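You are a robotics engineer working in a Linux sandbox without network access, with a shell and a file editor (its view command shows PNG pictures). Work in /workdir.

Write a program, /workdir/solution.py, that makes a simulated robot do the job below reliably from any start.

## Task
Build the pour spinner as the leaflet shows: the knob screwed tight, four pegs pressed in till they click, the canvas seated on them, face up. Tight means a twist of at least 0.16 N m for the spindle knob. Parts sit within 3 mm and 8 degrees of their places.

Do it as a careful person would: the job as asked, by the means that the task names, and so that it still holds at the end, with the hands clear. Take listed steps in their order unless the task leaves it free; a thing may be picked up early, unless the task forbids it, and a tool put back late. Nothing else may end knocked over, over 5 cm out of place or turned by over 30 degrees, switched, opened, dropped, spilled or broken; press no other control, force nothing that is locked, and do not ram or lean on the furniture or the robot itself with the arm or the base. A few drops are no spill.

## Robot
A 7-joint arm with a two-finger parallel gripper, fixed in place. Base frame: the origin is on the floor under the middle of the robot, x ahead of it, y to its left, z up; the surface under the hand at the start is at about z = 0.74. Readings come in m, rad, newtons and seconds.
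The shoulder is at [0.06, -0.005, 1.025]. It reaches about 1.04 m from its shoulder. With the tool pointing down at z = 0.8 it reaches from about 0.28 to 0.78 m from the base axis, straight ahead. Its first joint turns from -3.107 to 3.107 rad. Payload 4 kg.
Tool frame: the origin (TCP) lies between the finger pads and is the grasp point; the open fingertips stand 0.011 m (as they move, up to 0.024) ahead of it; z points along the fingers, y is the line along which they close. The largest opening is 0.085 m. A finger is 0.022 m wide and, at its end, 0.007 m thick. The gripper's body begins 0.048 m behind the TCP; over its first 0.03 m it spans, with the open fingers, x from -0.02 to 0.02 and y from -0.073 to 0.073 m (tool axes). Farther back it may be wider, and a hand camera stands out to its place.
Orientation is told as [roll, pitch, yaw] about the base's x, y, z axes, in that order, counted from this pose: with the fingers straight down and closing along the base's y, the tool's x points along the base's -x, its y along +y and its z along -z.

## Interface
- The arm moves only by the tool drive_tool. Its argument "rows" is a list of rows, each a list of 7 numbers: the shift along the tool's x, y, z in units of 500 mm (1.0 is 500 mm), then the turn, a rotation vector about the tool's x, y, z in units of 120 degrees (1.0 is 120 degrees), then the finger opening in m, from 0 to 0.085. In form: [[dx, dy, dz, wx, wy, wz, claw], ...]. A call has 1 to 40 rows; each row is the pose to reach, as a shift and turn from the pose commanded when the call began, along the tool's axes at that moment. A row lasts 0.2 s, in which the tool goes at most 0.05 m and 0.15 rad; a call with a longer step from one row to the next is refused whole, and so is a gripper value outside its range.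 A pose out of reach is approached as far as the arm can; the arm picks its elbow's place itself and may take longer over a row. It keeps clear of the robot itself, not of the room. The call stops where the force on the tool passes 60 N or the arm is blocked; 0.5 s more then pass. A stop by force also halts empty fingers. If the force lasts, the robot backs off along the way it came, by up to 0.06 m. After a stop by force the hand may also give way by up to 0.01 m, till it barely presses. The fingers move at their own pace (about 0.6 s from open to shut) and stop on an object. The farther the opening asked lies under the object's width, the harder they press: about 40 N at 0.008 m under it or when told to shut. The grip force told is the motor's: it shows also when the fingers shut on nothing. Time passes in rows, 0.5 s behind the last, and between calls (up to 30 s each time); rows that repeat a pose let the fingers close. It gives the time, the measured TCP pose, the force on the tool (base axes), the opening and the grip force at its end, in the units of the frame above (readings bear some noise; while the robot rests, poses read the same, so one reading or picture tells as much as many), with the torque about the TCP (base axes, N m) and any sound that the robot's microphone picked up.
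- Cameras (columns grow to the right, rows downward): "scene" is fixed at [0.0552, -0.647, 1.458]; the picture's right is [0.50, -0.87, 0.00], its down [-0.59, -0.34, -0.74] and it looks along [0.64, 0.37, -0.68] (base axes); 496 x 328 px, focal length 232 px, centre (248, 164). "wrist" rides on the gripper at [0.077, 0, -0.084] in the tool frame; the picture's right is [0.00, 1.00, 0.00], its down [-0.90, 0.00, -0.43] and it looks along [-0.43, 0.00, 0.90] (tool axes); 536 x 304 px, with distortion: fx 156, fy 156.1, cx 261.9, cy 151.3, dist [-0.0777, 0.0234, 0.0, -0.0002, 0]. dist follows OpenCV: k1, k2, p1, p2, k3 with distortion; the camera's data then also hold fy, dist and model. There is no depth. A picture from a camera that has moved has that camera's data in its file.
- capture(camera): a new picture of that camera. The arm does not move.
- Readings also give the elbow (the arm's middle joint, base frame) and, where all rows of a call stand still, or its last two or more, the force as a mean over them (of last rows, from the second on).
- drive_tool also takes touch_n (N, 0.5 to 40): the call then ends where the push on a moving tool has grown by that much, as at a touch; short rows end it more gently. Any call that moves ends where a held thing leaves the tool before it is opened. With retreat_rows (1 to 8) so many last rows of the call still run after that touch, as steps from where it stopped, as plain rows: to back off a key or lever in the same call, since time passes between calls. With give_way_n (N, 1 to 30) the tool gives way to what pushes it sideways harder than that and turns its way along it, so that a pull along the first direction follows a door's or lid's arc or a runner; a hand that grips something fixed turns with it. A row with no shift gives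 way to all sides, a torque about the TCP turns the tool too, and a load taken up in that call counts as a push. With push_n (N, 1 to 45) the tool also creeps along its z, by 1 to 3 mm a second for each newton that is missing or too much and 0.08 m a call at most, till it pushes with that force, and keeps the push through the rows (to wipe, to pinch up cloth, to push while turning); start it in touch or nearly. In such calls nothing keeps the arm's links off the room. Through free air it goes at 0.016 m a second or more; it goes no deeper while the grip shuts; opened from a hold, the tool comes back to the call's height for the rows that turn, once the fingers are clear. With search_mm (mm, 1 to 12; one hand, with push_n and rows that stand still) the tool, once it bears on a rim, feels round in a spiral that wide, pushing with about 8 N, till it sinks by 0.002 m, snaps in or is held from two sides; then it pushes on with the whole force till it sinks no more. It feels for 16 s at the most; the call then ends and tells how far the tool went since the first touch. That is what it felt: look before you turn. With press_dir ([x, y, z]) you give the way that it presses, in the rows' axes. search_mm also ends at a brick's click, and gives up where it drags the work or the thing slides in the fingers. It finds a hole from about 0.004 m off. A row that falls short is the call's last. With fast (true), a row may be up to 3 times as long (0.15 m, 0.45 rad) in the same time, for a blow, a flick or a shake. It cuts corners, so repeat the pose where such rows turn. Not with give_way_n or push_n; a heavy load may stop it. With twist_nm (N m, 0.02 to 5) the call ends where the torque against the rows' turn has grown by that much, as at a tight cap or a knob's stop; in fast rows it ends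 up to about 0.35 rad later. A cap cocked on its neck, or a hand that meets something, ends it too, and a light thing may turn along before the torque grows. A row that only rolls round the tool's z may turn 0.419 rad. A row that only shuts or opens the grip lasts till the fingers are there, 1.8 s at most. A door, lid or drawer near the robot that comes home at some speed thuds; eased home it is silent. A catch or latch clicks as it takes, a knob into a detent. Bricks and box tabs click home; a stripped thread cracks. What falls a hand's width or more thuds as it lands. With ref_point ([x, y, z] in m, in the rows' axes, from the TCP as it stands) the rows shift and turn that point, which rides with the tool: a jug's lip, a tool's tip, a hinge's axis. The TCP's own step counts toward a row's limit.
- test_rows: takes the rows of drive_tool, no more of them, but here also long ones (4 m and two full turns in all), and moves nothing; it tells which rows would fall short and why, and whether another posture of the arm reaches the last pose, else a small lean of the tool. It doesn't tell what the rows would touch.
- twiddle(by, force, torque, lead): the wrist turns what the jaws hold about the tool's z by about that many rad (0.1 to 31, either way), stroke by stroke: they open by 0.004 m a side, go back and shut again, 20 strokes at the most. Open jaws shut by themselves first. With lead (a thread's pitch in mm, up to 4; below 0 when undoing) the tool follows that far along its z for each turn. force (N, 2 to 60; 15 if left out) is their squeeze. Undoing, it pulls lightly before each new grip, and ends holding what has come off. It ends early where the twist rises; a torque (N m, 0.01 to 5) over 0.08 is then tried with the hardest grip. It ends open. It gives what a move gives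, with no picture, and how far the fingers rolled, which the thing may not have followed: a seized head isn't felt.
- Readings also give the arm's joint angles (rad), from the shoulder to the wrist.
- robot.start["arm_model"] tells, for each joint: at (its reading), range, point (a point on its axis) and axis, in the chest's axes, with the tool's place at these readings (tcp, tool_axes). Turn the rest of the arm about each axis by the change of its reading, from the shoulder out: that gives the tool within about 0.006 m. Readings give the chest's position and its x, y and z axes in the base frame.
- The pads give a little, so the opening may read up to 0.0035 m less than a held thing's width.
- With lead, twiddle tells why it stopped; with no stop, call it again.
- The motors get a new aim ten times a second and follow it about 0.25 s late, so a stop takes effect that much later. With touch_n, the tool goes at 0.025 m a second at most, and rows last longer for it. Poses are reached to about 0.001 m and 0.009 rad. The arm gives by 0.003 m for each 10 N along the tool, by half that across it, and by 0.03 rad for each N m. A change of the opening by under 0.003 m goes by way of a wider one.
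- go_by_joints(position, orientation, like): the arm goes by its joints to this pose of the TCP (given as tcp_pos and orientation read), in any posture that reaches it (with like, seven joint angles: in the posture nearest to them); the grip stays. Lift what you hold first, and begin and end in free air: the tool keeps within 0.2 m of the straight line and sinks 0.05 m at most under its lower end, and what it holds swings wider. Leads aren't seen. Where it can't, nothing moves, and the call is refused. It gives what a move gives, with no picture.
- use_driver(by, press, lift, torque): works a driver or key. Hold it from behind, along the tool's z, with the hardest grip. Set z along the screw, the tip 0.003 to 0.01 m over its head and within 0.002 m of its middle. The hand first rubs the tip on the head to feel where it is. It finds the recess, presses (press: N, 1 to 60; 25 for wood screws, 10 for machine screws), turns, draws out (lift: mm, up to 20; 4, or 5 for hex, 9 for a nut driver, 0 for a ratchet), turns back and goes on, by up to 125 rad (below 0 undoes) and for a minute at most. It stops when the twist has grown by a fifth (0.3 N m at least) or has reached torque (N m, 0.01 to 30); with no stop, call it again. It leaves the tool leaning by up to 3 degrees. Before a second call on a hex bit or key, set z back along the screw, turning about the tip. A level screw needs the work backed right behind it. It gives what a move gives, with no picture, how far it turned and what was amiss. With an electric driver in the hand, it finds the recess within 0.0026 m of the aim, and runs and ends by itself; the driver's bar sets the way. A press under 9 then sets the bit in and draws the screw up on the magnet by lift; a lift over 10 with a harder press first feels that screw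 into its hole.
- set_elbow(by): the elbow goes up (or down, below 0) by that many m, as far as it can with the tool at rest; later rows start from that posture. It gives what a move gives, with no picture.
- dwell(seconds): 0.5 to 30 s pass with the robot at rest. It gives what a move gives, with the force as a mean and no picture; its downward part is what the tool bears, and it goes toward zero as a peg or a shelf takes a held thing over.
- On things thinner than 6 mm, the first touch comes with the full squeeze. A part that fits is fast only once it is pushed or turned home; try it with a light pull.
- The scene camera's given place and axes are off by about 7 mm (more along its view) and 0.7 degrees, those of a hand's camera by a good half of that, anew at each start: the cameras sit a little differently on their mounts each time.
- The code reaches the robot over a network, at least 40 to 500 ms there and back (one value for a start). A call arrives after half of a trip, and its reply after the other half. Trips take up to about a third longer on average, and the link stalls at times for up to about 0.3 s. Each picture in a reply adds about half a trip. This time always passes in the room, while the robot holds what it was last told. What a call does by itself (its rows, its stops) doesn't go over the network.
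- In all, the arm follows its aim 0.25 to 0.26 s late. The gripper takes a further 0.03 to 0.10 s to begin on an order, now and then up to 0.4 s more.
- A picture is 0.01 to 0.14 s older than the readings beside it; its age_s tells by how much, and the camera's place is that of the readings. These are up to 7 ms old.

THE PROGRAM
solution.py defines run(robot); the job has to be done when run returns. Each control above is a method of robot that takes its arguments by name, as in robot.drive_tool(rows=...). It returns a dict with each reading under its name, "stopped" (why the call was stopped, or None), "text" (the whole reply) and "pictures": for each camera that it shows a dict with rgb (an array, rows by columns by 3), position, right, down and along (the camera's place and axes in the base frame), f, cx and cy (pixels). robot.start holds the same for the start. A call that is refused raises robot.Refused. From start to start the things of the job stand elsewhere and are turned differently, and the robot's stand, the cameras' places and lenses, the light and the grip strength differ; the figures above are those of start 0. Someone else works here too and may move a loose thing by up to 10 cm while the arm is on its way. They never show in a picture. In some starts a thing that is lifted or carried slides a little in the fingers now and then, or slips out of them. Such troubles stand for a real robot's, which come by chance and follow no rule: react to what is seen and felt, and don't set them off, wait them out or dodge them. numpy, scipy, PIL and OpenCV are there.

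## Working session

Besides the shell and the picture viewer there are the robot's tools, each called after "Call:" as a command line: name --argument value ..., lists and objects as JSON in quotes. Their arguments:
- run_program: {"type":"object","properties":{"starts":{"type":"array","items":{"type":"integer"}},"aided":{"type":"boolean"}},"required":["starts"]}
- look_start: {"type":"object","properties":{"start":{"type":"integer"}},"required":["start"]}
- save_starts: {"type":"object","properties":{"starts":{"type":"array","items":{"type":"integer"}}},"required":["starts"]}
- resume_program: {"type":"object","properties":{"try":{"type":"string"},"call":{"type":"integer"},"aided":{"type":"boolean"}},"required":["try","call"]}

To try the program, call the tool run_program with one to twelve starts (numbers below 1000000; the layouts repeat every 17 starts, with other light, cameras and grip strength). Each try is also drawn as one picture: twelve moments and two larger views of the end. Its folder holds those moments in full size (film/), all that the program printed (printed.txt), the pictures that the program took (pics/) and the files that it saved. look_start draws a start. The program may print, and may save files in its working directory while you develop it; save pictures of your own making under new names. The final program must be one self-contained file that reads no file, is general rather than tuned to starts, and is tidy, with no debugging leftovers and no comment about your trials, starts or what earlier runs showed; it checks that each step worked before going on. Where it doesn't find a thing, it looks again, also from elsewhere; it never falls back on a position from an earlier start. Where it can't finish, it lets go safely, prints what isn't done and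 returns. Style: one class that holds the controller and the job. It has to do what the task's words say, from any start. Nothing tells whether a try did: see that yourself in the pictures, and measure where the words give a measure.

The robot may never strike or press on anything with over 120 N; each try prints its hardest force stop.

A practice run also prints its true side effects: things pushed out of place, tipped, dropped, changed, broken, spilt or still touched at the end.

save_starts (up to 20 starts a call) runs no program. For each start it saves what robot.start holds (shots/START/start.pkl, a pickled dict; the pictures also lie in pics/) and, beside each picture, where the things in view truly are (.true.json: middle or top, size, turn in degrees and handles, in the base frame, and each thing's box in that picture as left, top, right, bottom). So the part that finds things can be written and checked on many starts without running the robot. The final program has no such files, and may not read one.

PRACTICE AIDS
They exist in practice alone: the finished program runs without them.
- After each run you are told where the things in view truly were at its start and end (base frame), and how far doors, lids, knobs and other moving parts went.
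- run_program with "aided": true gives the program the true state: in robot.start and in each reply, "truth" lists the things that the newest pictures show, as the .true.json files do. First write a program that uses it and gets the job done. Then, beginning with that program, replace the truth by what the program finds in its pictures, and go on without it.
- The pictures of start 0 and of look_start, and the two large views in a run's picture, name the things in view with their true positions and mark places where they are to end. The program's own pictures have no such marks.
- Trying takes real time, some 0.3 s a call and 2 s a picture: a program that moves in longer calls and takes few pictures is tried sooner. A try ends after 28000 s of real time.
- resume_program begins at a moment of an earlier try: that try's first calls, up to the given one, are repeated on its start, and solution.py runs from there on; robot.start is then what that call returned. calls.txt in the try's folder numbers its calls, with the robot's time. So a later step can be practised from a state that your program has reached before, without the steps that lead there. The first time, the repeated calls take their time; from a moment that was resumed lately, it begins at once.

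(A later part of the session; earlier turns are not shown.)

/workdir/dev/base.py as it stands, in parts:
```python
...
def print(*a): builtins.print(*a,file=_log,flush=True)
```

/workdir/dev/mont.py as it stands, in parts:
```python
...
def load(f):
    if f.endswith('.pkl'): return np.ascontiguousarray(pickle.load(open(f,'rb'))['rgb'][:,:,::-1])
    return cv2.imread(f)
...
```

```bash
cd /workdir; sed -n 1,420p src/h_job.py
```

```text
    def move_rotor(self, pose):
        """Notes a new pose of the blue arm, and moves all that was fitted after it along."""
        change = pose @ inverse(self.things["blue arm"].pose)
        for name in self.done[2:]:
            self.things[name].pose = change @ self.things[name].pose

    def find_rotor(self, view):
        """Measures how the arms are turned on the spindle; False if the picture does not show them."""
        arms = [name for name in ARMS if name in self.done]
        last = self.things["blue arm"].pose
        others = [(self.things[name].body, self.things[name].pose) for name in self.done[4:]]
        if self.held is not None:
            others.append((self.held.thing.body, self.held_pose()))

        def tint(pose):
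            return np.mean([face_tint([view], LOOKS[name], pose @ upright((0, 0, 0), index * np.pi / 2), self.grey)
                            for index, name in enumerate(arms)])

        def fitted(yaw):
            found = fit([view], SHAPES["rotor" if len(arms) == 2 else "blue arm"], upright(last[:3, 3], yaw),
                        (0.0002, 0.0002, 0.0005, 0.015, 0.015, 0.08), others, (6, 4, 3, 2, 1.5, 1.5))
            found.support *= tint(found.pose) > 0.2
            return found

        result = fitted(bearing_of(last[:3, 0]))
        if result.support < 0.6:
            yaws = bearing_of(last[:3, 0]) + np.radians(range(-90, 90, 2))
            tints = np.array([tint(upright(last[:3, 3], yaw)) for yaw in yaws])
            likely = np.angle(np.exp(2j * yaws[tints >= 0.9 * tints.max()]).sum()) / 2
            other = fitted(yaws[45] + wrap(likely - yaws[45], np.pi))
            result = max(result, other, key=lambda entry: entry.support)
        if result.support > 0.35:
            self.move_rotor(result.pose)
        return result.support > 0.35

    def inspect_rotor(self):
        """Looks at the spindle and its arms from above, from several sides if need be; returns the picture."""
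        for aside in (0.0, 0.8, -0.8):
            self.fly(self.view_pose(self.things["tray"].pose[:3, 3] + ARM_TOP * UP, 0.12, aside), OPEN)
            view = self.look()
            self.find_spindle(view)
            if self.find_rotor(view):
                return view
        raise RuntimeError("the arms are not to be seen on the spindle")

    # ------------------------------------------------------------ handling

    def held_pose(self):
        return self.tool @ self.held.pose

    def over_tray(self, pose):
        return length((pose - self.things["tray"].pose)[:2, 3]) < TRAY_RADIUS

    def check_hold(self):
        """Notices that the held thing has left the fingers."""
        if self.held is not None and self.width < self.held.width - 0.005:
            name = self.held.name
            self.last_seen[name], self.held = self.held_pose(), None
            raise RuntimeError(f"the {name} slipped out of the fingers")

    def check_in_hand(self, view):
        """Measures how the held thing sits in the fingers, where it may have slid down or tipped."""
        held, before = self.held, self.held_pose()
        pivot = carry(inverse(held.pose), (0, 0, tip_ahead(held.width) - 0.008))
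        level = unit(np.cross(self.tool[:3, 1], UP))
        axes = np.array([level, self.tool[:3, 1], np.cross(level, self.tool[:3, 1])]).T
        tipping = 0.1 if held.name.endswith("arm") else 0.04 if held.name in PEGS else 0.01
        tight, loose = (fit([view], held.thing.body, before, (aside, 0.0005, 0.004, 0.005, tipping, 0.005),
                            reaches=(6, 4, 3, 2, 1.5, 1.5), about=pivot, axes=axes) for aside in (0.0002, 0.004))
        result = loose if loose.support > tight.support + 0.1 else tight
        if result.support > 0.3:
            slide = (result.pose - before)[:3, 3]
            slide[2] = min(slide[2], 0.001)
            trust = 1.0 if length(slide) > 0.0025 else 0.5
            after = turned(before, trust * rotvec_of(result.pose @ inverse(before)))
            held.pose = inverse(self.tool) @ shifted(after, trust * slide)

    def best_place(self, in_hand, width, places, rise):
        """Of the (cost, pose) places for a thing held like this, the easiest: its cost and pose."""
        rated = []
        for cost, place in places:
            tool = place @ inverse(in_hand)
            cost += strain(self.shoulder, tool)
            if cost < np.inf:
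                cramped = posture(self.shoulder, backed(tool, 0.05))[0] < LEAST_STRETCH
                rated.append((cost + strain(self.shoulder, shifted(tool, rise * UP)) + 3 * cramped, place))
        for cost, place in sorted(rated, key=lambda entry: entry[0]):
            if cost == np.inf:
                break
            beneath = ("tray",) + STACK[:2] if self.over_tray(place) else ()
            if self.room(place @ inverse(in_hand), width + 0.01, beneath, cap=0.01) > (TIGHT if beneath else 0.004):
                return cost, place
        return np.inf, None

    def place_for(self, places, rise):
        """The easiest of the places for the held thing."""
        place = self.best_place(self.held.pose, self.held.width, places, rise)[1]
        if place is None:
            raise RuntimeError(f"the {self.held.name} cannot reach its place as it is held")
        return place

    def choose_grip(self, name, places, rise, margin):
        """The easiest grip with a margin of room, if any, and whether it also serves to set the thing in a place."""
        thing, rated = self.things[name], []
        for grip in grips_for(thing) if places else righting_grips(thing):
            grip.poses = (grip.tool, grip.entry, backed(grip.entry, 0.03), backed(grip.entry, 0.06),
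                          shifted(grip.tool, 0.035 * UP))
            grip.cost += max(strain(self.shoulder, grip.poses[k]) for k in (0, 3, 4))
            rated += [grip] if grip.cost < np.inf else []
        direct, indirect, tried = (np.inf, None), (np.inf, None), 0
        for grip in sorted(rated, key=lambda grip: grip.cost):
            if grip.cost > min(direct[0], indirect[0] + 6) or tried > 60:
                break
            gap = self.room(grip.tool, grip.width, (name,), cap=0.012)
            for pose in grip.poses:
                gap = min(gap, self.room(pose, grip.opening, (name,), cap=0.012)) if gap > margin else gap
            if gap > margin:
                tried += 1
                cost = grip.cost + 2 * above(gap, 0.008, 0.001)
                onward = self.best_place(inverse(grip.tool) @ grip.carried @ thing.pose, grip.width, places, rise)[0]
                onward += np.inf if name == "knob" and tilt_of(-grip.tool) > 0.02 or grip.askew else 0
                direct = min(direct, (cost + onward, grip), key=lambda entry: entry[0])
                indirect = min(indirect, (cost, grip), key=lambda entry: entry[0])
        return direct[1] or indirect[1], direct[1] is not None

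    def is_ready(self, name):
        """Whether a thing stands so that it can go straight to its place, not by way of the table."""
        thing = self.things[name]
        fallen = name in STACK and name in self.handled and thing.floor > TABLE + 0.001
        return name == "canvas" or tilt_of(thing.pose) < 0.02 and not fallen

    def is_covered(self, thing):
        """Whether a thing lies under one of the fitted arms, on which it would catch when lifted."""
        points = thing.body.middle + np.vstack([k / 3 * (thing.body.points - thing.body.middle) for k in range(4)])
        under = [carry(inverse(self.things[name].pose) @ thing.pose, points).T for name in ARMS if name in self.done]
        return any(np.any((abs(x) < 0.088) & (abs(y) < 0.011) & (z < -0.004)) for x, y, z in under)

    def pick(self, name, places, rise):
        """Takes a thing up so that it can go to one of the places, setting it down between if need be."""
        misses, margin = 0, TIGHT if name == "canvas" else 0.003
        for attempt in range(14):
            if name not in self.things:
                self.search(name)
            thing, ready = self.things[name], self.is_ready(name)
            planned = thing.pose
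            goals = places() if ready else self.peg_places(name, thing, 3 + 2 * attempt) if name in PEGS else []
            grip, direct = self.choose_grip(name, goals, rise, margin if self.over_tray(planned) else TIGHT)
            if grip is None or misses == 2 or margin > TIGHT and self.is_covered(thing):
                misses, margin = 0, margin if self.make_room(name) and attempt < 5 else TIGHT
                self.search(name)
                continue
            if name == "canvas":
                self.fly(self.view_pose(carry(planned, (-0.02, 0.02, 0.016)), 0.11), OPEN)
            else:
                self.fly(backed(grip.entry, 0.06), grip.opening)
            if not self.confirm(name, self.look()):
                self.search(name)
            elif not self.grasp(name, grip, thing.pose @ inverse(planned)):
                misses += 1
            elif ready and direct or name == "canvas":
                return
            else:
                self.put_down()
        raise RuntimeError(f"the {name} could not be taken up")

    def make_room(self, name):
        """Turns the arms away from a thing under them, or draws it into the open; False if neither helps."""
        thing = self.things[name]
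        under_arms = "blue arm" in self.done and name != "canvas" and self.over_tray(thing.pose)
        if under_arms:
            self.inspect_rotor()
            spot = carry(inverse(self.things["blue arm"].pose), middle_of(thing))
            by = wrap(bearing_of(spot) - np.pi / 4, np.pi / 2)
            if abs(by) > 0.2:
                self.turn_rotor(by)
                return True
        standing_peg = name in PEGS and tilt_of(thing.pose) < 0.3
        drag = self.choose_drag(name) if thing.body.walls and not standing_peg else None
        if drag is not None:
            self.drag(*drag)
        elif under_arms and any(peg in self.done for peg in PEGS):
            self.turn_rotor(by + np.pi / 2)
        return drag is not None

    def turn_rotor(self, by):
        """Turns the arms on the spindle, with one of them loose between the fingers."""
        rotor, by = self.things["blue arm"].pose, by + FORK_PLAY * np.sign(by)
        angles = np.arange(0, 4, 1 if "orange arm" in self.done else 2) * np.pi / 2
        forks = [rotor @ frame(0.042 * heading(angle) + (0.003 + tip_ahead(0.027)) * UP, hand(angle + way))
                 for angle in angles for way in (0, np.pi)]
        arc = min(([turned(fork, share * by * UP, rotor[:3, 3]) for share in np.linspace(0, 1, 15)] for fork in forks),
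                  key=lambda poses: strain(self.shoulder, poses[0]) + strain(self.shoulder, poses[-1]))
        self.fly(shifted(arc[0], 0.06 * UP), 0.027)
        self.settle(shifted(arc[0], 0.02 * UP))
        if not self.touch(arc[0], 4):
            self.drive(arc[1:], touch_n=6)
        self.rise(0.06)
        self.inspect_rotor()

    def square_rotor(self):
        """Turns the arms back to the way they were laid, which has a corner of the canvas face the robot."""
        self.inspect_rotor()
        for _ in range(3):
            by = wrap(np.pi / 2 - bearing_of(self.things["blue arm"].pose[:3, 0]), np.pi)
            if abs(by) > 0.08:
                self.turn_rotor(by)

    def choose_drag(self, name):
        """How to bear on a thing, and the shift after which the open fingers best fit round it."""
        thing, yielding = self.things[name], (name, *ARMS)
        twists = [bearing_of(thing.pose[:3, 2])] if name in PEGS else np.arange(4) * np.pi / 4
        opening = 0.034 if name in PEGS else diameter(thing.body) + 0.016

        def ease(way):
            spot = middle_of(thing) + way + (tip_ahead(opening) - 0.002) * UP
            return max(self.room(frame(spot, hand(twist)), opening, (*yielding, *PEGS)) for twist in twists)

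        drags, options = list(drags_for(thing)), []
        ways = {bearing: 0.035 * heading(bearing) for drag in drags for bearing in drag.bearings}
        costs = {bearing: 8 * way @ thing.pose[:3, 3] - 400 * ease(way) for bearing, way in ways.items()}
        for drag in drags:
            poses = [backed(drag.tool, by) for by in (0, 0.02, 0.04)]
            drag.cost += max(strain(self.shoulder, pose) for pose in poses)
            if drag.cost < np.inf and all(self.room(pose, drag.width, (name,), cap=0.003) > 0.001 for pose in poses):
                options += [(drag.cost + costs[bearing], drag, ways[bearing]) for bearing in drag.bearings]
        for _, drag, way in sorted(options, key=lambda option: option[0]):
            if all(self.room(shifted(drag.tool, k / 4 * way), drag.width, yielding, cap=0.003) > 0.001
                   for k in range(1, 5)):
                return drag, way
        return None

    def drag(self, drag, way):
        """Bears on a thing with the fingertips and draws it into the open."""
        self.fly(backed(drag.tool, 0.04), drag.width)
        self.settle(backed(drag.tool, 0.02))
        if self.touch(shifted(drag.tool, 0.003 * UP), 2) or self.touch(shifted(drag.tool, -0.005 * UP), 2):
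            self.bear_down([self.aim] * 5 + steps(self.aim, shifted(self.aim, way), 0.004), 6)
        self.rise(0.004)
        self.move(backed(self.aim, 0.04), 0.02)

    def grasp(self, name, grip, correction):
        """Closes the fingers on a thing and lifts it; False if it was not between them or did not come free."""
        thing, entry, tool = self.things[name], correction @ grip.entry, correction @ grip.tool
        if name == "canvas":
            self.fly(backed(entry, 0.05), grip.opening)
        self.settle(backed(entry, 0.025))
        if not self.touch(entry, 4) or length((self.tool - entry)[:3, 3]) < 0.002:
            self.settle(tool, tolerance=0.001, pace=0.01)
            self.set_claw(0)
            if -0.005 < self.width - grip.width < max(0.003, 0.15 * grip.width):
                in_hand = inverse(self.tool) @ correction @ grip.carried @ inverse(correction) @ thing.pose
                in_hand = in_hand if name == "canvas" else squared(thing, in_hand)
                self.held = Record(name=name, thing=self.things.pop(name), pose=in_hand, width=self.width)
                self.handled.add(name)
                low_in_tray = self.over_tray(thing.pose) and middle_of(thing)[2] < TABLE + SEATS["blue arm"]
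                if low_in_tray and "blue arm" in self.done:
                    return self.lift_past_arms()
                self.lift_clear()
                return True
            self.set_claw(grip.opening)
            self.move(entry, 0.01)
        self.move(backed(self.aim, 0.05), 0.02)
        return False

    def lift_clear(self):
        """Lifts the held thing straight up, and off the spindle if it is on it."""
        pose = self.held_pose()
        on_spindle = length((pose - self.things["tray"].pose)[:2, 3]) < 0.01
        self.rise(TABLE + SPINDLE_TIP + 0.015 - pose[2, 3] if on_spindle and self.held.name in STACK else 0.04)
        self.check_hold()

    def lift_past_arms(self):
        """Lifts the held thing gently out of the tray; if it catches on an arm, sets it back and returns False."""
        start, pose, name = self.aim, self.held_pose(), self.held.name
        caught = self.touch(self.within_reach(shifted(start, 0.06 * UP)), 4)
        self.check_hold()
        if caught:
            self.move(start, 0.005)
            self.let_go(pose)
            self.lose(name)
        return not caught

    def let_go(self, pose):
        """Opens the fingers on a thing that now rests at the pose, and draws back."""
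        held, self.held = self.held, None
        held.thing.pose, held.thing.floor = pose, pose[2, 3]
        self.things[held.name] = held.thing
        self.set_claw(held.width + (0.012 if held.name in STACK else 0.02 if held.name in PEGS else 0.04))
        self.move(backed(self.aim, 0.05), 0.02)

    def free_spots(self, thing):
        """The (cost, spot, yaw) choices on the table's freest spots, some far enough out for a leaning hand."""
        tray = self.things["tray"].pose[:3, 3]
        grid = level_grid((tray[0] - 0.27, tray[0] + 0.02, tray[1] - 0.1, tray[1] + 0.45), TABLE, 0.03).reshape(-1, 3)
        gaps = np.min([distance_to(other.body, carry(inverse(other.pose), grid + 0.008 * UP))
                       for other in self.things.values() if other is not thing], axis=0)
        away = np.linalg.norm(grid - tray, axis=1)
        costs = 8 * np.maximum(0, 1 - (gaps - max(0.03, thing.body.size)) / 0.07) + away
        free = np.flatnonzero((away > TRAY_RADIUS) & (gaps > 0.7 * thing.body.size))
        order = free[np.argsort(costs[free])]
        far = np.linalg.norm((grid[order] - self.shoulder)[:, :2], axis=1) > 0.5
        return [(costs[k], grid[k], yaw) for k in (*order[far][:5], *order[~far][:4])
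                for yaw in np.arange(12) * np.pi / 6]

    def peg_places(self, name, peg, reluctance):
        """The (cost, pose) places on the table for a peg: upright or, with some reluctance, lying again
        but turned so that a slanting grip can then stand it up."""
        spots = self.free_spots(peg)
        places = [(cost, upright(spot, yaw)) for cost, spot, yaw in spots]
        if peg.look is LOOKS["lying peg"]:
            for cost, spot, yaw in spots:
                slanting = frame(spot + 0.025 * UP, hand(yaw, -0.6, yaw))
                cost += min(strain(self.shoulder, slanting), 4) + 4 * (self.room(slanting, 0.032, (name,)) < 0.005)
                places.append((cost + reluctance, lying(spot, yaw)))
        return places

    def put_down(self):
        """Sets the held thing on a free spot of the table, as nearly upright as its grip allows."""
        held = self.held
        if held.name in PEGS:
            places = self.peg_places(held.name, held.thing, 12)
        else:
            places = [(cost + more, upright(spot, yaw) @ pose) for (cost, spot, yaw), (more, pose) in
                      product(self.free_spots(held.thing), settling_poses(held))]
        place = self.place_for(places, 0.04)
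        self.fly(shifted(place, 0.025 * UP) @ inverse(held.pose))
        if held.name in PEGS:
            self.check_in_hand(self.look())
            held.thing.look = peg_look(place)
        for force in (2, 3):
            if (self.held_pose() - place)[2, 3] > 0.004:
                self.touch(shifted(place, -0.01 * UP) @ inverse(held.pose), force)
        self.check_hold()
        self.let_go(shifted(place, (self.held_pose() - place)[:3, 3] * (1, 1, 0)))
        held.thing.floor = TABLE
        if held.name in STACK:
            self.lose(held.name)

    # ------------------------------------------------------------ the job

    def seats(self, name):
        """The (cost, pose) places that a part may take on the spindle."""
        tray = self.things["tray"].pose
        spot = tray[:3, 3] + SEATS[name] * UP
        if name == "orange arm":
            yaw = bearing_of(self.things["blue arm"].pose[:3, 0])
            return [(0, upright(spot, yaw + way * np.pi / 2)) for way in (-1, 1)]
        return [(3 * abs(np.cos(yaw)) * (name == "blue arm"), upright(spot, yaw)) for yaw in TWISTS]

    def thread_on(self, name):
        """Lowers the held part over the spindle, to its seat or the knob to its thread; returns the seat."""
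        held, rise = self.held, SPINDLE_TIP - SEATS[name]
        seat = self.place_for(self.seats(name), rise + 0.015)
        allowed = rise - 0.0015 if name == "knob" else 0.003 if name in ARMS else 0.005
        for _ in range(4):
            self.fly(shifted(seat, (rise + 0.015) * UP) @ inverse(held.pose))
            view = self.look()
            self.check_in_hand(view)
            self.find_spindle(view)
            if name == "orange arm":
                self.find_rotor(view)
            seat = min((place for _, place in self.seats(name)),
                       key=lambda place: length(rotvec_of(inverse(place) @ seat)))
            tool = seat @ inverse(held.pose)
            self.settle(shifted(tool, (rise + 0.005) * UP), held.pose[:3, 3])
            self.touch(shifted(tool, -0.005 * UP), 5)
            self.check_hold()
            for tries_left in (3, 2, 1, 0):
                if (self.held_pose() - seat)[2, 3] < allowed:
                    return seat
                if tries_left and self.feel_in(6) and name == "knob":
                    return seat
            if self.held_pose()[2, 3] < TABLE + SPINDLE_TIP - 0.015:
                held.pose = inverse(self.tool) @ frame([*seat[:2, 3], self.held_pose()[2, 3]], self.held_pose()[:3, :3])
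            self.lift_clear()
        raise RuntimeError(f"the {name} did not go onto the spindle")

    def height_on_spindle(self, name, view):
        """How far a part on the spindle stands above its seat; None if it is not to be seen there."""
        thing = self.things[name]
        start = frame(self.things["tray"].pose[:3, 3] + SEATS[name] * UP, thing.pose[:3, :3])
        spins = 0.08 * name.endswith("arm")
        fits = [fit([view], thing.body, start @ upright(z * UP, yaw), (0.0003, 0.0003, 0.003, spins / 4, spins, spins),
                    [(SHAPES["tray"], self.things["tray"].pose)], axes=start[:3, :3])
                for z in (0, 0.007, 0.014) for yaw in ((0, -0.1, 0.1) if spins else (0,))]
        best = max(fits, key=lambda result: result.support - 5 * (result.pose - start)[2, 3])
        if best.support < 0.3 or face_tint([view], thing.look, best.pose, self.grey) < 0.25:
            return None
        height = (best.pose - start)[2, 3]
        thing.pose = best.pose if height > SEEN_HIGH else upright(start[:3, 3], bearing_of(best.pose[:3, 0]))
        thing.floor = thing.pose[2, 3]
        return height

    def stack(self, name):
        """Takes one part and seats it on the spindle."""
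        self.pick(name, partial(self.seats, name), SPINDLE_TIP - SEATS[name] + 0.015)
        seat = self.thread_on(name)
        if name == "knob":
            self.tighten(seat)
        else:
            self.let_go(seat)
        for aside in (0.0, 1.2):
            self.fly(self.view_pose(seat[:3, 3], 0.085, aside), OPEN)
            view = self.look()
            self.find_spindle(view)
            height = self.height_on_spindle(name, view)
            if height is not None and (height < SEEN_HIGH or name == "knob"):
                return
        raise RuntimeError(f"the {name} is not down on the spindle")

    def twist_knob(self, by):
        """One run of turns along the thread; returns how far the fingers rolled and why they stopped."""
        reply = self.note(self.robot.twiddle(by=by, force=15, torque=KNOB_TORQUE * (1 if by > 0 else 2),
                                             lead=float(np.sign(by)) * THREAD_MM))
        self.aim, self.claw = self.tool.copy(), self.width
        return abs(reply["fingers rolled"]), reply["stopped"] or ""

    def tighten(self, seat):
        """Screws the knob down until the twist rises to its torque; undoes it if that comes too soon."""
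        total, why = 0.0, ""
```

```bash
cd /workdir; sed -n 420,700p src/h_job.py
```

```text
        total, why = 0.0, ""
        while total < 3 * LEAST_SCREWING and "torque asked for" not in why:
            rolled, why = self.twist_knob(25)
            total += max(rolled, 5)
        if "torque asked for" in why and total < LEAST_SCREWING:
            self.twist_knob(-min(total + 6, 31))
            self.set_claw(0)
            self.lift_clear()
            raise RuntimeError("the knob jammed on its thread")
        self.let_go(seat)
        if "torque asked for" not in why:
            raise RuntimeError("the knob did not come tight")

    def holes(self):
        """The (cost, pose) places for a peg in the arms' empty holes."""
        rotor, places = self.things["blue arm"].pose, []
        seated = [self.things[name].pose[:3, 3] for name in self.done if name in PEGS]
        for angle in np.arange(4) * np.pi / 2:
            hole = carry(rotor, PEG_RADIUS * heading(angle) + (0.014 - PIN) * UP)
            if all(length(hole - peg) > 0.03 for peg in seated):
                places += [(0, upright(hole, yaw)) for yaw in np.arange(18) * np.pi / 9]
        return places

    def press_peg(self, name):
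        """Takes one peg and presses it into an empty hole until it clicks."""
        self.pick(name, self.holes, PIN + 0.015)
        held = self.held
        seat = self.place_for(self.holes(), PIN + 0.015)
        for force, aside in ((15, 0), (18, 0), (20, 0.002), (20, -0.002)):
            self.fly(shifted(seat, (PIN + 0.012) * UP) @ inverse(held.pose))
            view = self.look()
            self.check_in_hand(view)
            spindle = self.find_spindle(view)
            if not self.find_rotor(view):
                self.inspect_rotor()
            hole = min((place[:3, 3] for _, place in self.holes()), key=lambda spot: length(spot - seat[:3, 3]))
            seat = frame(hole, seat[:3, :3])
            tool = shifted(seat, aside * unit(np.cross(UP, hole - spindle))) @ inverse(held.pose)
            if length((tool - self.tool)[:2, 3]) > 0.01:
                self.fly(shifted(tool, (PIN + 0.012) * UP))
            self.settle(shifted(tool, (PIN + 0.003) * UP), held.pose[:3, 3], 0.0004)
            clicks = self.clicks
            if self.touch(shifted(tool, -0.002 * UP), 2):
                self.feel_in(force)
            if self.clicks > clicks:
                self.let_go(seat)
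                return
            self.rise(0.02)
            self.check_hold()
        raise RuntimeError(f"the {name} did not go into its hole")

    def check_pegs(self):
        """After the sound of a peg coming out, sees which one it was and puts it back on the list."""
        if self.popped and not self.canvas_on_pegs():
            view = self.inspect_rotor()
            name = min(self.done[len(STACK):], key=lambda peg: fit([view], SHAPES["peg"], self.things[peg].pose,
                                                                   (0.001, 0.001, 0, 0, 0, 0)).support)
            self.popped = False
            self.done.remove(name)
            self.lose(name)
            raise RuntimeError(f"the {name} has come out of its hole")

    def canvas_seats(self):
        """The (cost, pose) places of the canvas: its diagonals lie along the arms.
        If it is held over them already, the place that needs the least turn comes first."""
        centre = self.things["tray"].pose[:3, 3] + CANVAS_SEAT * UP
        yaw = bearing_of(self.things["blue arm"].pose[:3, 0]) + np.pi / 4
        seats = [upright(centre, yaw + k * np.pi / 2) for k in range(4)]
        if self.held is None or not self.over_tray(self.held_pose()):
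            return [(0, seat) for seat in seats]
        return [(5 * length(rotvec_of(inverse(seat) @ self.held_pose())), seat) for seat in seats]

    def lay_canvas(self, name):
        """Takes the canvas by a corner, lowers its frame over the pegs and sees that it is down."""
        if self.held is None:
            if not self.canvas_on_pegs():
                self.square_rotor()
            self.pick(name, self.canvas_seats, 0.03)
        if self.over_tray(self.held_pose()):
            self.find_rotor(self.look())
        self.lower_canvas()
        correction, slid = np.zeros(3), False
        off, down = self.measure_canvas()
        for nudges, near_enough in enumerate((0.0013, 0.0013, 0.0013, 0.0016, 0.0016, 0.002, 0.0022, 0.0022)):
            if down and length(off) < near_enough or not down and nudges > 1:
                break
            correction -= 0.6 * off * slid
            low_side = self.things["canvas"].pose[:3, 2] * (1, 1, 0)
            beyond = -0.003 * unit(low_side) * (length(off) < 0.004 and not down)
            slid = self.nudge_canvas(off - beyond, correction + beyond) and down
            off, down = self.measure_canvas()
        if not down or length(off) > near_enough:
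            raise RuntimeError("the canvas is not down in the middle of the pegs")

    def canvas_on_pegs(self):
        return "canvas" in self.things and self.things["canvas"].pose[2, 3] > TABLE + ARM_TOP

    def lower_canvas(self):
        """Feels for the place where the frame passes the pegs' nubs, and lets go there."""
        in_hand = self.held.pose
        seat = self.place_for(self.canvas_seats(), 0.03)
        ideal = seat @ inverse(in_hand)
        toward_hand = unit((ideal - seat)[:3, 3] * (1, 1, 0))
        offsets = [seat[:3, :3] @ (0.005 * i, 0.005 * j, 0) for i, j in product(range(-3, 4), repeat=2)]
        offsets.sort(key=lambda offset: length(offset) - 0.4 * offset @ toward_hand)
        self.fly(shifted(ideal, 0.03 * UP))
        for offset in offsets[:24] + offsets[:1]:
            swung = turned(seat, 4 * np.cross(offset, toward_hand))
            tool = shifted(swung, offset + 0.0015 * toward_hand) @ inverse(in_hand)
            self.move(shifted(self.aim, (tool[2, 3] + 0.016 - self.aim[2, 3]) * UP), 0.01)
            self.settle(shifted(tool, 0.016 * UP), in_hand[:3, 3], 0.0008)
            self.touch(tool, 2.5)
            self.check_hold()
            if (self.held_pose() - seat)[2, 3] < 0.002:
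                break
        self.let_go(seat)

    def measure_canvas(self):
        """How far the canvas lies off the spindle's axis, and whether it is level on the pegs' flanges."""
        canvas = self.things["canvas"]
        centre = self.things["tray"].pose[:3, 3] + CANVAS_SEAT * UP
        self.fly(self.view_pose(centre + 0.016 * UP, 0.1), OPEN)
        view = self.look()
        centre = self.find_spindle(view) + CANVAS_SEAT * UP
        yaw = bearing_of(canvas.pose[:3, 0])

        def best_fit(starts, apart):
            starts += [upright(centre + 0.005 * UP + apart * heading(yaw + k * np.pi / 4), yaw) for k in range(8)]
            return max((fit([view], canvas.body, start, (0.005, 0.005, 0.005, 0.05, 0.05, 0.05),
                            reaches=(12, 8, 5, 3, 2, 1.5, 1.5)) for start in starts), key=lambda result: result.support)

        best = best_fit([upright(centre, yaw), upright(centre + 0.008 * UP, yaw), canvas.pose], 0.009)
        if best.support < 0.7:
            best = best_fit([best.pose] + [upright(centre, yaw + k * np.pi / 12) for k in (-2, -1, 1, 2, 3)], 0.028)
        if best.support < 0.45:
            self.lose("canvas")
            raise RuntimeError("the canvas is not to be seen on the pegs")
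        canvas.pose, off, rotor = best.pose, best.pose[:3, 3] - centre, self.things["blue arm"].pose
        if length(off[:2]) < 0.012:
            spun = wrap(bearing_of(best.pose[:3, 0]) - bearing_of(rotor[:3, 0]) + np.pi / 4, np.pi / 2)
            self.move_rotor(turned(rotor, spun * UP))
        return off * (1, 1, 0), off[2] < 0.003 and tilt_of(best.pose) < 0.03

    def nudge_canvas(self, off, correction):
        """Pushes the canvas toward the middle by the edges that stand out; False if it caught on something."""
        self.unwind()
        centre = self.things["tray"].pose[:3, 3] + CANVAS_SEAT * UP
        yaw, caught = bearing_of(self.things["canvas"].pose[:3, 0]), False
        for side in (heading(yaw + k * np.pi / 2) for k in range(4)):
            if side @ off < 0.4 * length(off):
                continue
            tips = centre + (0.075 + 0.011 + side @ correction) * side + 0.002 * UP
            hands = [hand(bearing_of(way * side), lean, bearing_of(tips - self.shoulder))
                     for way in (1, -1) for lean in (0, 0.15, 0.3)]
            tools = [backed(frame(tips + 0.014 * max(0, side @ axes[:, 2]) * side, axes), tip_ahead(0))
                     for axes in hands]
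            tool = min(tools, key=lambda tool: min(strain(self.shoulder, tool), 50) + tilt_of(-tool))
            clear = shifted(tool, (side @ off + 0.012) * side)
            self.fly(shifted(clear, 0.04 * UP), 0.0)
            if not self.touch(clear, 3):
                self.settle(clear)
                caught |= self.touch(tool, 2.5)
            self.move(clear, 0.01)
            self.rise(0.04)
        return not caught

    def assemble(self):
        """Fits the parts in the leaflet's order, trying each several times."""
        stages = [((name,), self.stack) for name in STACK] + [(PEGS, self.press_peg), (("canvas",), self.lay_canvas)]
        failures = dict.fromkeys(PARTS, 0)
        while len(self.done) < len(PARTS):
            names, step = next(stage for stage in stages if not set(stage[0]) <= set(self.done))
            name = min((name for name in names if name not in self.done),
                       key=lambda name: (failures[name] // 2, name not in self.handled, name not in self.things))
            try:
                if self.held is None:
                    self.unwind()
                    self.check_pegs()
                elif name != "canvas":
                    self.put_down()
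                step(name)
            except RuntimeError as trouble:
                failures[name] += 1
                if failures[name] == 5:
                    raise
                print(f"{trouble}; trying again")
            else:
                self.done.append(name)

    def leave(self):
        """Sets down whatever is still held, and takes the hand clear."""
        try:
            if self.held is not None:
                self.put_down()
        except RuntimeError:
            if self.held is not None:
                self.touch(shifted(self.aim, (TABLE - 0.01 - self.held_pose()[2, 3]) * UP), 3)
                self.let_go(self.held_pose())
        self.rise(0.08)

    def build(self):
        """Does the whole job, ends with the hand clear and tells what, if anything, is left undone."""
        try:
            self.survey()
            self.assemble()
        except (RuntimeError, self.robot.Refused) as trouble:
            print(f"Stopped: {trouble}")
        self.leave()
        missing = [name for name in PARTS if name not in self.done] + ["a peg that came out again"] * self.popped
        print(f"Not fitted: {', '.join(missing)}" if missing else "The pour spinner is built.")


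def run(robot):
    SpinnerBuilder(robot).build()
```

```bash
cd /workdir; sed -n 235,330p runs/050_start300/log.txt | cut -c1-260; echo ------; sed -n 470,500p runs/050_start306/log.txt | cut -c1-300; grep -n "def steps" -A22 src/f_plan.py; grep -n "def joined" -A12 src/f_plan.py; grep -n "def portions" -A6 src/*.py
```

```text
== stack knob #134
  grip knob direct True cost 0.00 lean 0 open 0.050 posture [ 0.41  0.48 -0.12] 
    #135 drive 8  [0.3793, -0.2512, 0.8248] F [-0.7, -0.1, 0.1]  w 0.0499 t 198.3  
  look v31 #136 
  confirm True sup 0.60/195 knob true [0.381, -0.249, 0.749] err [-1.5 -0.5 -0.2] tilt 0.0/0 
    #137 drive 1  [0.3793, -0.2488, 0.7898] F [-0.7, 0.0, 1.1]  w 0.0499 t 199.2  
    #138 drive 1  [0.3803, -0.2492, 0.7915] F [-0.1, 0.6, 0.0]  w 0.0499 t 200.0  
    #139 drive 1  [0.3802, -0.2493, 0.7913] F [0.0, 0.5, -0.2]  w 0.0499 t 200.8  
    #140 drive 1  [0.3802, -0.2492, 0.7913] F [0.0, -1.0, -0.7]  w 0.0499 t 201.6  
    #141 drive 13 {'touch_n': 4} [0.3788, -0.2499, 0.7655] F [0.7, -1.5, -0.1] [-0.01, 0.01, 0.0] w 0.0499 t 204.8  
  touch False 
    #142 drive 1  [0.3799, -0.2499, 0.7656] F [0.3, -0.5, 0.5]  w 0.0499 t 205.5  
    #143 drive 1  [0.3794, -0.2501, 0.7655] F [-0.9, 0.3, -0.5]  w 0.0324 t 206.7  
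    #144 drive 3  [0.3791, -0.2499, 0.8055] F [0.2, 0.1, -0.6]  w 0.0324 t 207.9  
  grasp True w 0.0324 
    #145 drive 9  [0.6215, -0.3703, 0.8734] F [0.2, 0.3, 1.0]  w 0.0324 t 210.5  
  look v32 #146 
  prior         [-0.3 -0.  25. ] knob true [0.621, -0.37, 0.857] err [ 0.2 -0.2 -0.3] tilt 0.2/1
  in hand sup 0.54/206 [-0.3  0.1 24.5] knob true [0.621, -0.37, 0.857] err [ 0.1 -0.3  0.2] tilt 0.2/1 
  spindle sup 0.66/757 [ 0.6206 -0.3713] tray true [0.621, -0.37, 0.785] err [-0.4 -1.3  0. ] tilt 0.0/0 
    #147 drive 1  [0.6205, -0.3713, 0.8614] F [0.4, 0.2, 1.0]  w 0.0324 t 211.4  
    #148 drive 1  [0.621, -0.3713, 0.8594] F [0.8, -0.5, -1.1]  w 0.0324 t 212.2  
    #149 drive 11 {'touch_n': 5} [0.6212, -0.3703, 0.8523] F [-1.1, 1.7, -4.0] [0.05, -0.13, 0.02] w 0.0324 t 213.9 stopped in row 6: the force on the tool changed by as much as was aske 
  touch True z 0.0873 
    #150 twidd 0 {'by': 25, 'force': 15, 'torque': 0.24, 'lead': 1.25} [0.6204, -0.3738, 0.8579] F [0.4, -0.4, -0.7]  w 0.0 t 235.8 the grip shut on nothing {'fingers rolled': 2.967, 'strokes': 2}
  twist (2.967, 'the grip shut on nothing') 
    #151 twidd 0 {'by': 25, 'force': 15, 'torque': 0.24, 'lead': 1.25} [0.6204, -0.3738, 0.8579] F [-0.4, 0.4, 0.3]  w 0.0 t 237.9 the jaws are shut, and hold nothing {'fingers rolled': 0.0, 'strokes': 0}
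  twist (0.0, 'the jaws are shut, and hold nothing') 
    #152 twidd 0 {'by': 25, 'force': 15, 'torque': 0.24, 'lead': 1.25} [0.6204, -0.3738, 0.8579] F [0.5, -0.3, -0.2]  w 0.0 t 240.0 the jaws are shut, and hold nothing {'fingers rolled': 0.0, 'strokes': 0}
  twist (0.0, 'the jaws are shut, and hold nothing') 
    #153 twidd 0 {'by': 25, 'force': 15, 'torque': 0.24, 'lead': 1.25} [0.6204, -0.3738, 0.8579] F [-0.1, 0.2, 0.3]  w 0.0 t 242.1 the jaws are shut, and hold nothing {'fingers rolled': 0.0, 'strokes': 0}
  twist (0.0, 'the jaws are shut, and hold nothing') 
    #154 twidd 0 {'by': 25, 'force': 15, 'torque': 0.24, 'lead': 1.25} [0.6204, -0.3738, 0.8579] F [-0.3, -0.6, 0.2]  w 0.0 t 244.2 the jaws are shut, and hold nothing {'fingers rolled': 0.0, 'strokes': 0}
  twist (0.0, 'the jaws are shut, and hold nothing') 
    #155 twidd 0 {'by': 25, 'force': 15, 'torque': 0.24, 'lead': 1.25} [0.6204, -0.3738, 0.8579] F [-0.2, -1.0, 0.4]  w 0.0 t 246.2 the jaws are shut, and hold nothing {'fingers rolled': 0.0, 'strokes': 0}
  twist (0.0, 'the jaws are shut, and hold nothing') 
    #156 twidd 0 {'by': 25, 'force': 15, 'torque': 0.24, 'lead': 1.25} [0.6204, -0.3738, 0.8579] F [-0.1, 0.1, -0.2]  w 0.0 t 248.3 the jaws are shut, and hold nothing {'fingers rolled': 0.0, 'strokes': 0}
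  twist (0.0, 'the jaws are shut, and hold nothing') 
    #157 twidd 0 {'by': 25, 'force': 15, 'torque': 0.24, 'lead': 1.25} [0.6204, -0.3738, 0.8579] F [-0.1, 0.1, 0.5]  w 0.0 t 250.4 the jaws are shut, and hold nothing {'fingers rolled': 0.0, 'strokes': 0}
  twist (0.0, 'the jaws are shut, and hold nothing') 
    #158 twidd 0 {'by': 25, 'force': 15, 'torque': 0.24, 'lead': 1.25} [0.6204, -0.3738, 0.8579] F [0.8, 0.4, -0.2]  w 0.0 t 252.4 the jaws are shut, and hold nothing {'fingers rolled': 0.0, 'strokes': 0}
  twist (0.0, 'the jaws are shut, and hold nothing') 
    #159 twidd 0 {'by': 25, 'force': 15, 'torque': 0.24, 'lead': 1.25} [0.6204, -0.3738, 0.8579] F [-0.5, 0.1, 0.5]  w 0.0 t 254.5 the jaws are shut, and hold nothing {'fingers rolled': 0.0, 'strokes': 0}
  twist (0.0, 'the jaws are shut, and hold nothing') 
    #160 twidd 0 {'by': 25, 'force': 15, 'torque': 0.24, 'lead': 1.25} [0.6204, -0.3738, 0.8579] F [0.0, 0.2, 0.0]  w 0.0 t 256.6 the jaws are shut, and hold nothing {'fingers rolled': 0.0, 'strokes': 0}
  twist (0.0, 'the jaws are shut, and hold nothing') 
    #161 twidd 0 {'by': 25, 'force': 15, 'torque': 0.24, 'lead': 1.25} [0.6204, -0.3738, 0.8579] F [-0.4, -0.1, -0.6]  w 0.0 t 258.7 the jaws are shut, and hold nothing {'fingers rolled': 0.0, 'strokes': 0}
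  twist (0.0, 'the jaws are shut, and hold nothing') 
    #162 twidd 0 {'by': 25, 'force': 15, 'torque': 0.24, 'lead': 1.25} [0.6204, -0.3738, 0.8579] F [0.1, 0.6, -0.4]  w 0.0 t 260.8 the jaws are shut, and hold nothing {'fingers rolled': 0.0, 'strokes': 0}
  twist (0.0, 'the jaws are shut, and hold nothing') 
    #163 twidd 0 {'by': 25, 'force': 15, 'torque': 0.24, 'lead': 1.25} [0.6204, -0.3738, 0.8579] F [-0.1, -0.1, 0.2]  w 0.0 t 262.8 the jaws are shut, and hold nothing {'fingers rolled': 0.0, 'strokes': 0}
  twist (0.0, 'the jaws are shut, and hold nothing') 
    #164 drive 1  [0.6204, -0.3738, 0.8579] F [0.3, 0.0, -0.6]  w 0.0443 t 264.0  
    #165 drive 3  [0.6227, -0.3746, 0.9079] F [-0.1, 0.0, -0.2]  w 0.0443 t 265.2  
  let go tilt 0 
PRINT the knob did not come tight; trying again
== stack knob #165
  grip knob direct False cost 0.00 lean 0 open 0.050 posture [0.68 1.33 0.06] 
    #166 drive 3  [0.6204, -0.3715, 0.9049] F [0.4, 0.9, 0.5]  w 0.0506 t 267.4  
  look v33 #167 
  confirm False sup 0.25/194 knob true [0.661, -0.408, 0.759] err [-40.4  36.7  69.3] tilt 0.0/180 
== search knob #167
    #168 drive 2  [0.5949, -0.3553, 0.9414] F [-1.1, -0.5, -1.8]  w 0.0852 t 268.6  
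  look v34 #169 
  spindle sup 0.59/889 [ 0.6209 -0.3713] tray true [0.621, -0.37, 0.785] err [-0.1 -1.3  0. ] tilt 0.0/0 
  rotor True sup 0.77/841 yaw -89.8 blue arm true [0.621, -0.371, 0.802] err [-0.4 -0.5  0.6] tilt 0.6/0 yawerr 0.2 
    #170 drive 10  [0.5941, -0.384, 0.9398] F [0.1, -0.1, -0.8]  w 0.0852 t 271.5  
  look v35 #171 
  spindle sup 0.57/890 [ 0.6209 -0.371 ] tray true [0.621, -0.37, 0.785] err [-0.1 -1.   0. ] tilt 0.0/0 
  rotor True sup 0.77/845 yaw -89.8 blue arm true [0.621, -0.371, 0.802] err [-0.4 -0.3  0.5] tilt 0.4/0 yawerr 0.2 
  fallen knob S 0.41 floor 0.011 knob true [0.661, -0.408, 0.759] err [-0.  -0.8  0.8] tilt 180.0/180 [4s]
    #172 drive 18  [0.6248, -0.3417, 0.9402] F [-0.2, 0.5, 0.2]  w 0.0852 t 279.8  
  look v36 #173 
  spindle sup 0.58/890 [ 0.6203 -0.3711] tray true [0.621, -0.37, 0.785] err [-0.7 -1.1  0. ] tilt 0.0/0 
  rotor True sup 0.79/735 yaw -89.7 blue arm true [0.621, -0.371, 0.802] err [-1.  -0.4  0.5] tilt 0.1/0 yawerr 0.3 
  fallen knob S 0.46 floor 0.011 knob true [0.661, -0.408, 0.759] err [-0.3 -1.1  0.8] tilt 180.0/180 [6s]
  grip knob NONE 
== make_room knob #173
== inspect_rotor  #173
    #174 drive 10  [0.5944, -0.3545, 0.9295] F [-0.6, 0.2, 0.2]  w 0.0852 t 290.1  
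  look v37 #175 
  spindle sup 0.61/889 [ 0.6205 -0.3711] tray true [0.621, -0.37, 0.785] err [-0.5 -1.1  0. ] tilt 0.0/0 
  rotor True sup 0.76/887 yaw -89.7 blue arm true [0.621, -0.371, 0.802] err [-0.7 -0.4  0.4] tilt 0.4/0 yawerr 0.3 
== drag  #175
    #176 drive 6  [0.6545, -0.4048, 0.8358] F [-0.5, -0.1, -1.1]  w 0.0001 t 293.5  
    #177 drive 1  [0.6606, -0.4088, 0.8148] F [0.3, -0.4, 0.6]  w 0.0001 t 294.2  
    #178 drive 1  [0.6601, -0.4085, 0.8141] F [0.4, 0.2, 0.2]  w 0.0001 t 295.0  
    #179 drive 9 {'touch_n': 2} [0.6642, -0.4116, 0.7987] F [-0.7, -0.8, -0.3] [0.01, 0.0, 0.02] w 0.0001 t 297.4  
  touch False 
    #180 drive 5 {'touch_n': 2} [0.6645, -0.4122, 0.7928] F [-0.3, 0.1, 1.3] [0.02, 0.0, -0.01] w 0.0001 t 299.1 stopped in row 5: the force on the tool changed by as much as was aske 
  touch True 
    #181 drive 14 {'push_n': 6, 'press_dir': [-0.257949899227809, 1.5175255635878884e-07, 0.9661582942190892]} [0.6461, -0.4408, 0.7879] F [-0.1, 0.1, 1.7]  w 0.0001 t 302.5  
    #182 drive 1  [0.6461, -0.4411, 0.7915] F [0.1, -0.9, -0.4]  w 0.0001 t 303.3  
    #183 drive 2  [0.6383, -0.4336, 0.8292] F [0.4, 0.5, -0.1]  w 0.0001 t 304.4  
== search knob #183
    #184 drive 5  [0.6117, -0.375, 0.9353] F [0.5, 0.6, -0.2]  w 0.0849 t 306.2  
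------
    #274 drive 3  [0.6424, -0.5495, 0.8114] F [-0.5, -0.2, 0.5] [0.02, 0.08, 0.02] w 0.0451 t 663.1  
    #275 drive 1  [0.6421, -0.5488, 0.8103] F [0.3, 0.4, 0.4] [0.07, 0.06, 0.01] w 0.0115 t 664.4  
    #276 drive 3  [0.642, -0.5495, 0.8499] F [0.4, -0.5, -0.8] [0.1, 0.11, -0.01] w 0.0115 t 665.8  
  grasp True w 0.0115 
    #277 drive 4  [0.6054, -0.4836, 0.9138] F [-0.6, -0.8, -0.8] [0.06, 0.07, -0.01] w 0.0115 t 667.8  
    #278 drive 4  [0.5281, -0.3509, 0.9117] F [0.4, 0.3, -0.6] [0.05, 0.09, 0.01] w 0.0115 t 669.4  
    #279 drive 2  [0.5065, -0.3172, 0.8833] F [0.5, 1.0, -0.5] [-0.01, 0.06, 0.02] w 0.0115 t 670.6  
    #280 drive 2  [0.508, -0.3177, 0.8677] F [0.0, -0.1, -0.6] [0.0, 0.08, -0.01] w 0.0115 t 671.7  
    #281 drive 1  [0.5067, -0.3183, 0.8685] F [-0.4, 0.4, -1.2] [-0.02, 0.06, -0.03] w 0.0115 t 672.6  
    #282 drive 9 {'touch_n': 2.5} [0.5072, -0.3183, 0.8524] F [-0.4, 0.3, -0.5] [0.02, 0.06, 0.02] w 0.0115 t 675.1  
  touch False z 0.1047 
    #283 drive 1  [0.507, -0.3187, 0.8519] F [-0.4, 0.1, 0.4] [-0.01, -0.03, -0.01] w 0.0514 t 676.5  
    #284 drive 3  [0.4577, -0.3133, 0.8537] F [0.3, -0.5, 0.1] [-0.02, -0.01, 0.04] w 0.0514 t 677.8  
  let go tilt 0 
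    #285 drive 4  [0.46, -0.3131, 0.9616] F [0.1, -0.5, 0.6] [-0.03, 0.02, 0.02] w 0.0851 t 679.6  
    #286 drive 4  [0.474, -0.3128, 0.9605] F [-0.4, 0.5, 1.1] [0.03, 0.02, 0.0] w 0.0851 t 681.3  
    #287 drive 4  [0.4885, -0.311, 0.9622] F [-0.3, -0.8, -0.7] [-0.01, 0.01, 0.02] w 0.0851 t 682.8  
    #288 drive 4  [0.5025, -0.31, 0.9612] F [-0.5, -0.3, 0.0] [0.01, 0.01, -0.02] w 0.0851 t 684.3  
    #289 drive 4  [0.5158, -0.3096, 0.9615] F [0.1, 0.9, 0.0] [0.03, -0.01, 0.01] w 0.0851 t 685.9  
    #290 drive 4  [0.5296, -0.3097, 0.9603] F [0.3, 0.9, 0.0] [0.01, 0.01, 0.01] w 0.0851 t 688.1  
    #291 drive 4  [0.5428, -0.3078, 0.9614] F [-0.1, -0.1, -0.3] [0.0, 0.02, -0.02] w 0.0851 t 691.1  
REFUSED drive_tool row 1 steps farther than a row can; nothing moved
PRINT Stopped: row 1 steps farther than a row can; nothing moved
    #293 drive 4  [0.5418, -0.3082, 0.9645] F [-0.1, 0.1, -0.3] [0.01, 0.04, 0.04] w 0.0851 t 692.2  {'out of reach, approached as far as the arm can': 'row 1 (row 1: joint 7 at its end (1 is at the shoulder); short by 0.017 m and 0.0 rad)'}
PRINT Not fitted: canvas
END ['bearing', 'hub', 'blue arm', 'orange arm', 'collar', 'knob', 'peg 1', 'peg 2', 'peg 3', 'peg 4'] cpu 28.1099446
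60:def steps(start, goal, pace=0.045, long_way=False):
61-    """Poses from start to goal, each within one row of the one before."""
62-    probes = [between(start, goal, share, long_way) for share in np.linspace(0, 1, 9)]
63-    angle = 8 * max(length(rotvec_of(inverse(a) @ b)) for a, b in pairs(probes))
64-    count = int(max(length((goal - start)[:3, 3]) / pace, angle / 0.135)) + 1
65-    return [between(start, goal, (k + 1) / count, long_way) for k in range(count)]
66-
67-
68-def joined(poses):
69-    """The steps from the first pose through all the others."""
70-    return [pose for a, b in pairs(poses) if np.abs(a - b).max() > 1e-4 for pose in steps(a, b)]
71-
72-
73-def backed(tool, by):
74-    return shifted(tool, -by * tool[:3, 2])
75-
76-
77-def grip_at(point, axes, on_pad, width, spare, floor, cost):
78-    """A grip that has `point` at a spot on the pads (across, from the tip), clear of the floor."""
79-    tool = frame(point - axes @ (on_pad[0], 0, tip_ahead(width) - on_pad[1]), axes)
80-    tips = [(x, way * (w / 2 + y), tip_ahead(w)) for x in (-0.011, 0.011) for way in (-1, 1)
81-            for y in (0, 0.007) for w in (width, width + 2 * spare)]
82-    rise = max(0.0, floor + 0.0015 - carry(tool, tips)[:, 2].min())
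68:def joined(poses):
69-    """The steps from the first pose through all the others."""
70-    return [pose for a, b in pairs(poses) if np.abs(a - b).max() > 1e-4 for pose in steps(a, b)]
71-
72-
73-def backed(tool, by):
74-    return shifted(tool, -by * tool[:3, 2])
75-
76-
77-def grip_at(point, axes, on_pad, width, spare, floor, cost):
78-    """A grip that has `point` at a spot on the pads (across, from the tip), clear of the floor."""
79-    tool = frame(point - axes @ (on_pad[0], 0, tip_ahead(width) - on_pad[1]), axes)
80-    tips = [(x, way * (w / 2 + y), tip_ahead(w)) for x in (-0.011, 0.011) for way in (-1, 1)
src/a_geom.py:30:def portions(items, size):
src/a_geom.py-31-    return [items[first:first + size] for first in range(0, len(items), size)]
src/a_geom.py-32-
src/a_geom.py-33-
src/a_geom.py-34-def wrap(angle, period=2 * np.pi):
src/a_geom.py-35-    return (angle + period / 2) % period - period / 2
src/a_geom.py-36-
```

```bash
cd /workdir; ls runs/050_start300 | head -30; python - <<'E'
import pickle
for run, ks in (('050_start300',(148,149,150,151)),('050_start306',(284,285,288,289,290,291,292,293))):
    c=pickle.load(open(f'runs/{run}/calls.pkl','rb'))
    print(type(c), len(c))
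    for k in ks:
        try:
            e=c[k-1]
        except Exception as ex:
            print(k,'none');continue
        print(k, str(e)[:1800]); print()
E
```

```text
calls.pkl
calls.txt
film
film.png
log.txt
pics
printed.txt
solution.py
v001.pkl
v002.pkl
v003.pkl
v004.pkl
v005.pkl
v006.pkl
v007.pkl
v008.pkl
v009.pkl
v010.pkl
v011.pkl
v012.pkl
v013.pkl
v014.pkl
v015.pkl
v016.pkl
v017.pkl
v018.pkl
v019.pkl
v020.pkl
v021.pkl
v022.pkl
<class 'dict'> 16
148 none
149 none
150 none
151 none
<class 'dict'> 16
284 none
285 none
288 none
289 none
290 none
291 none
292 none
293 none
```

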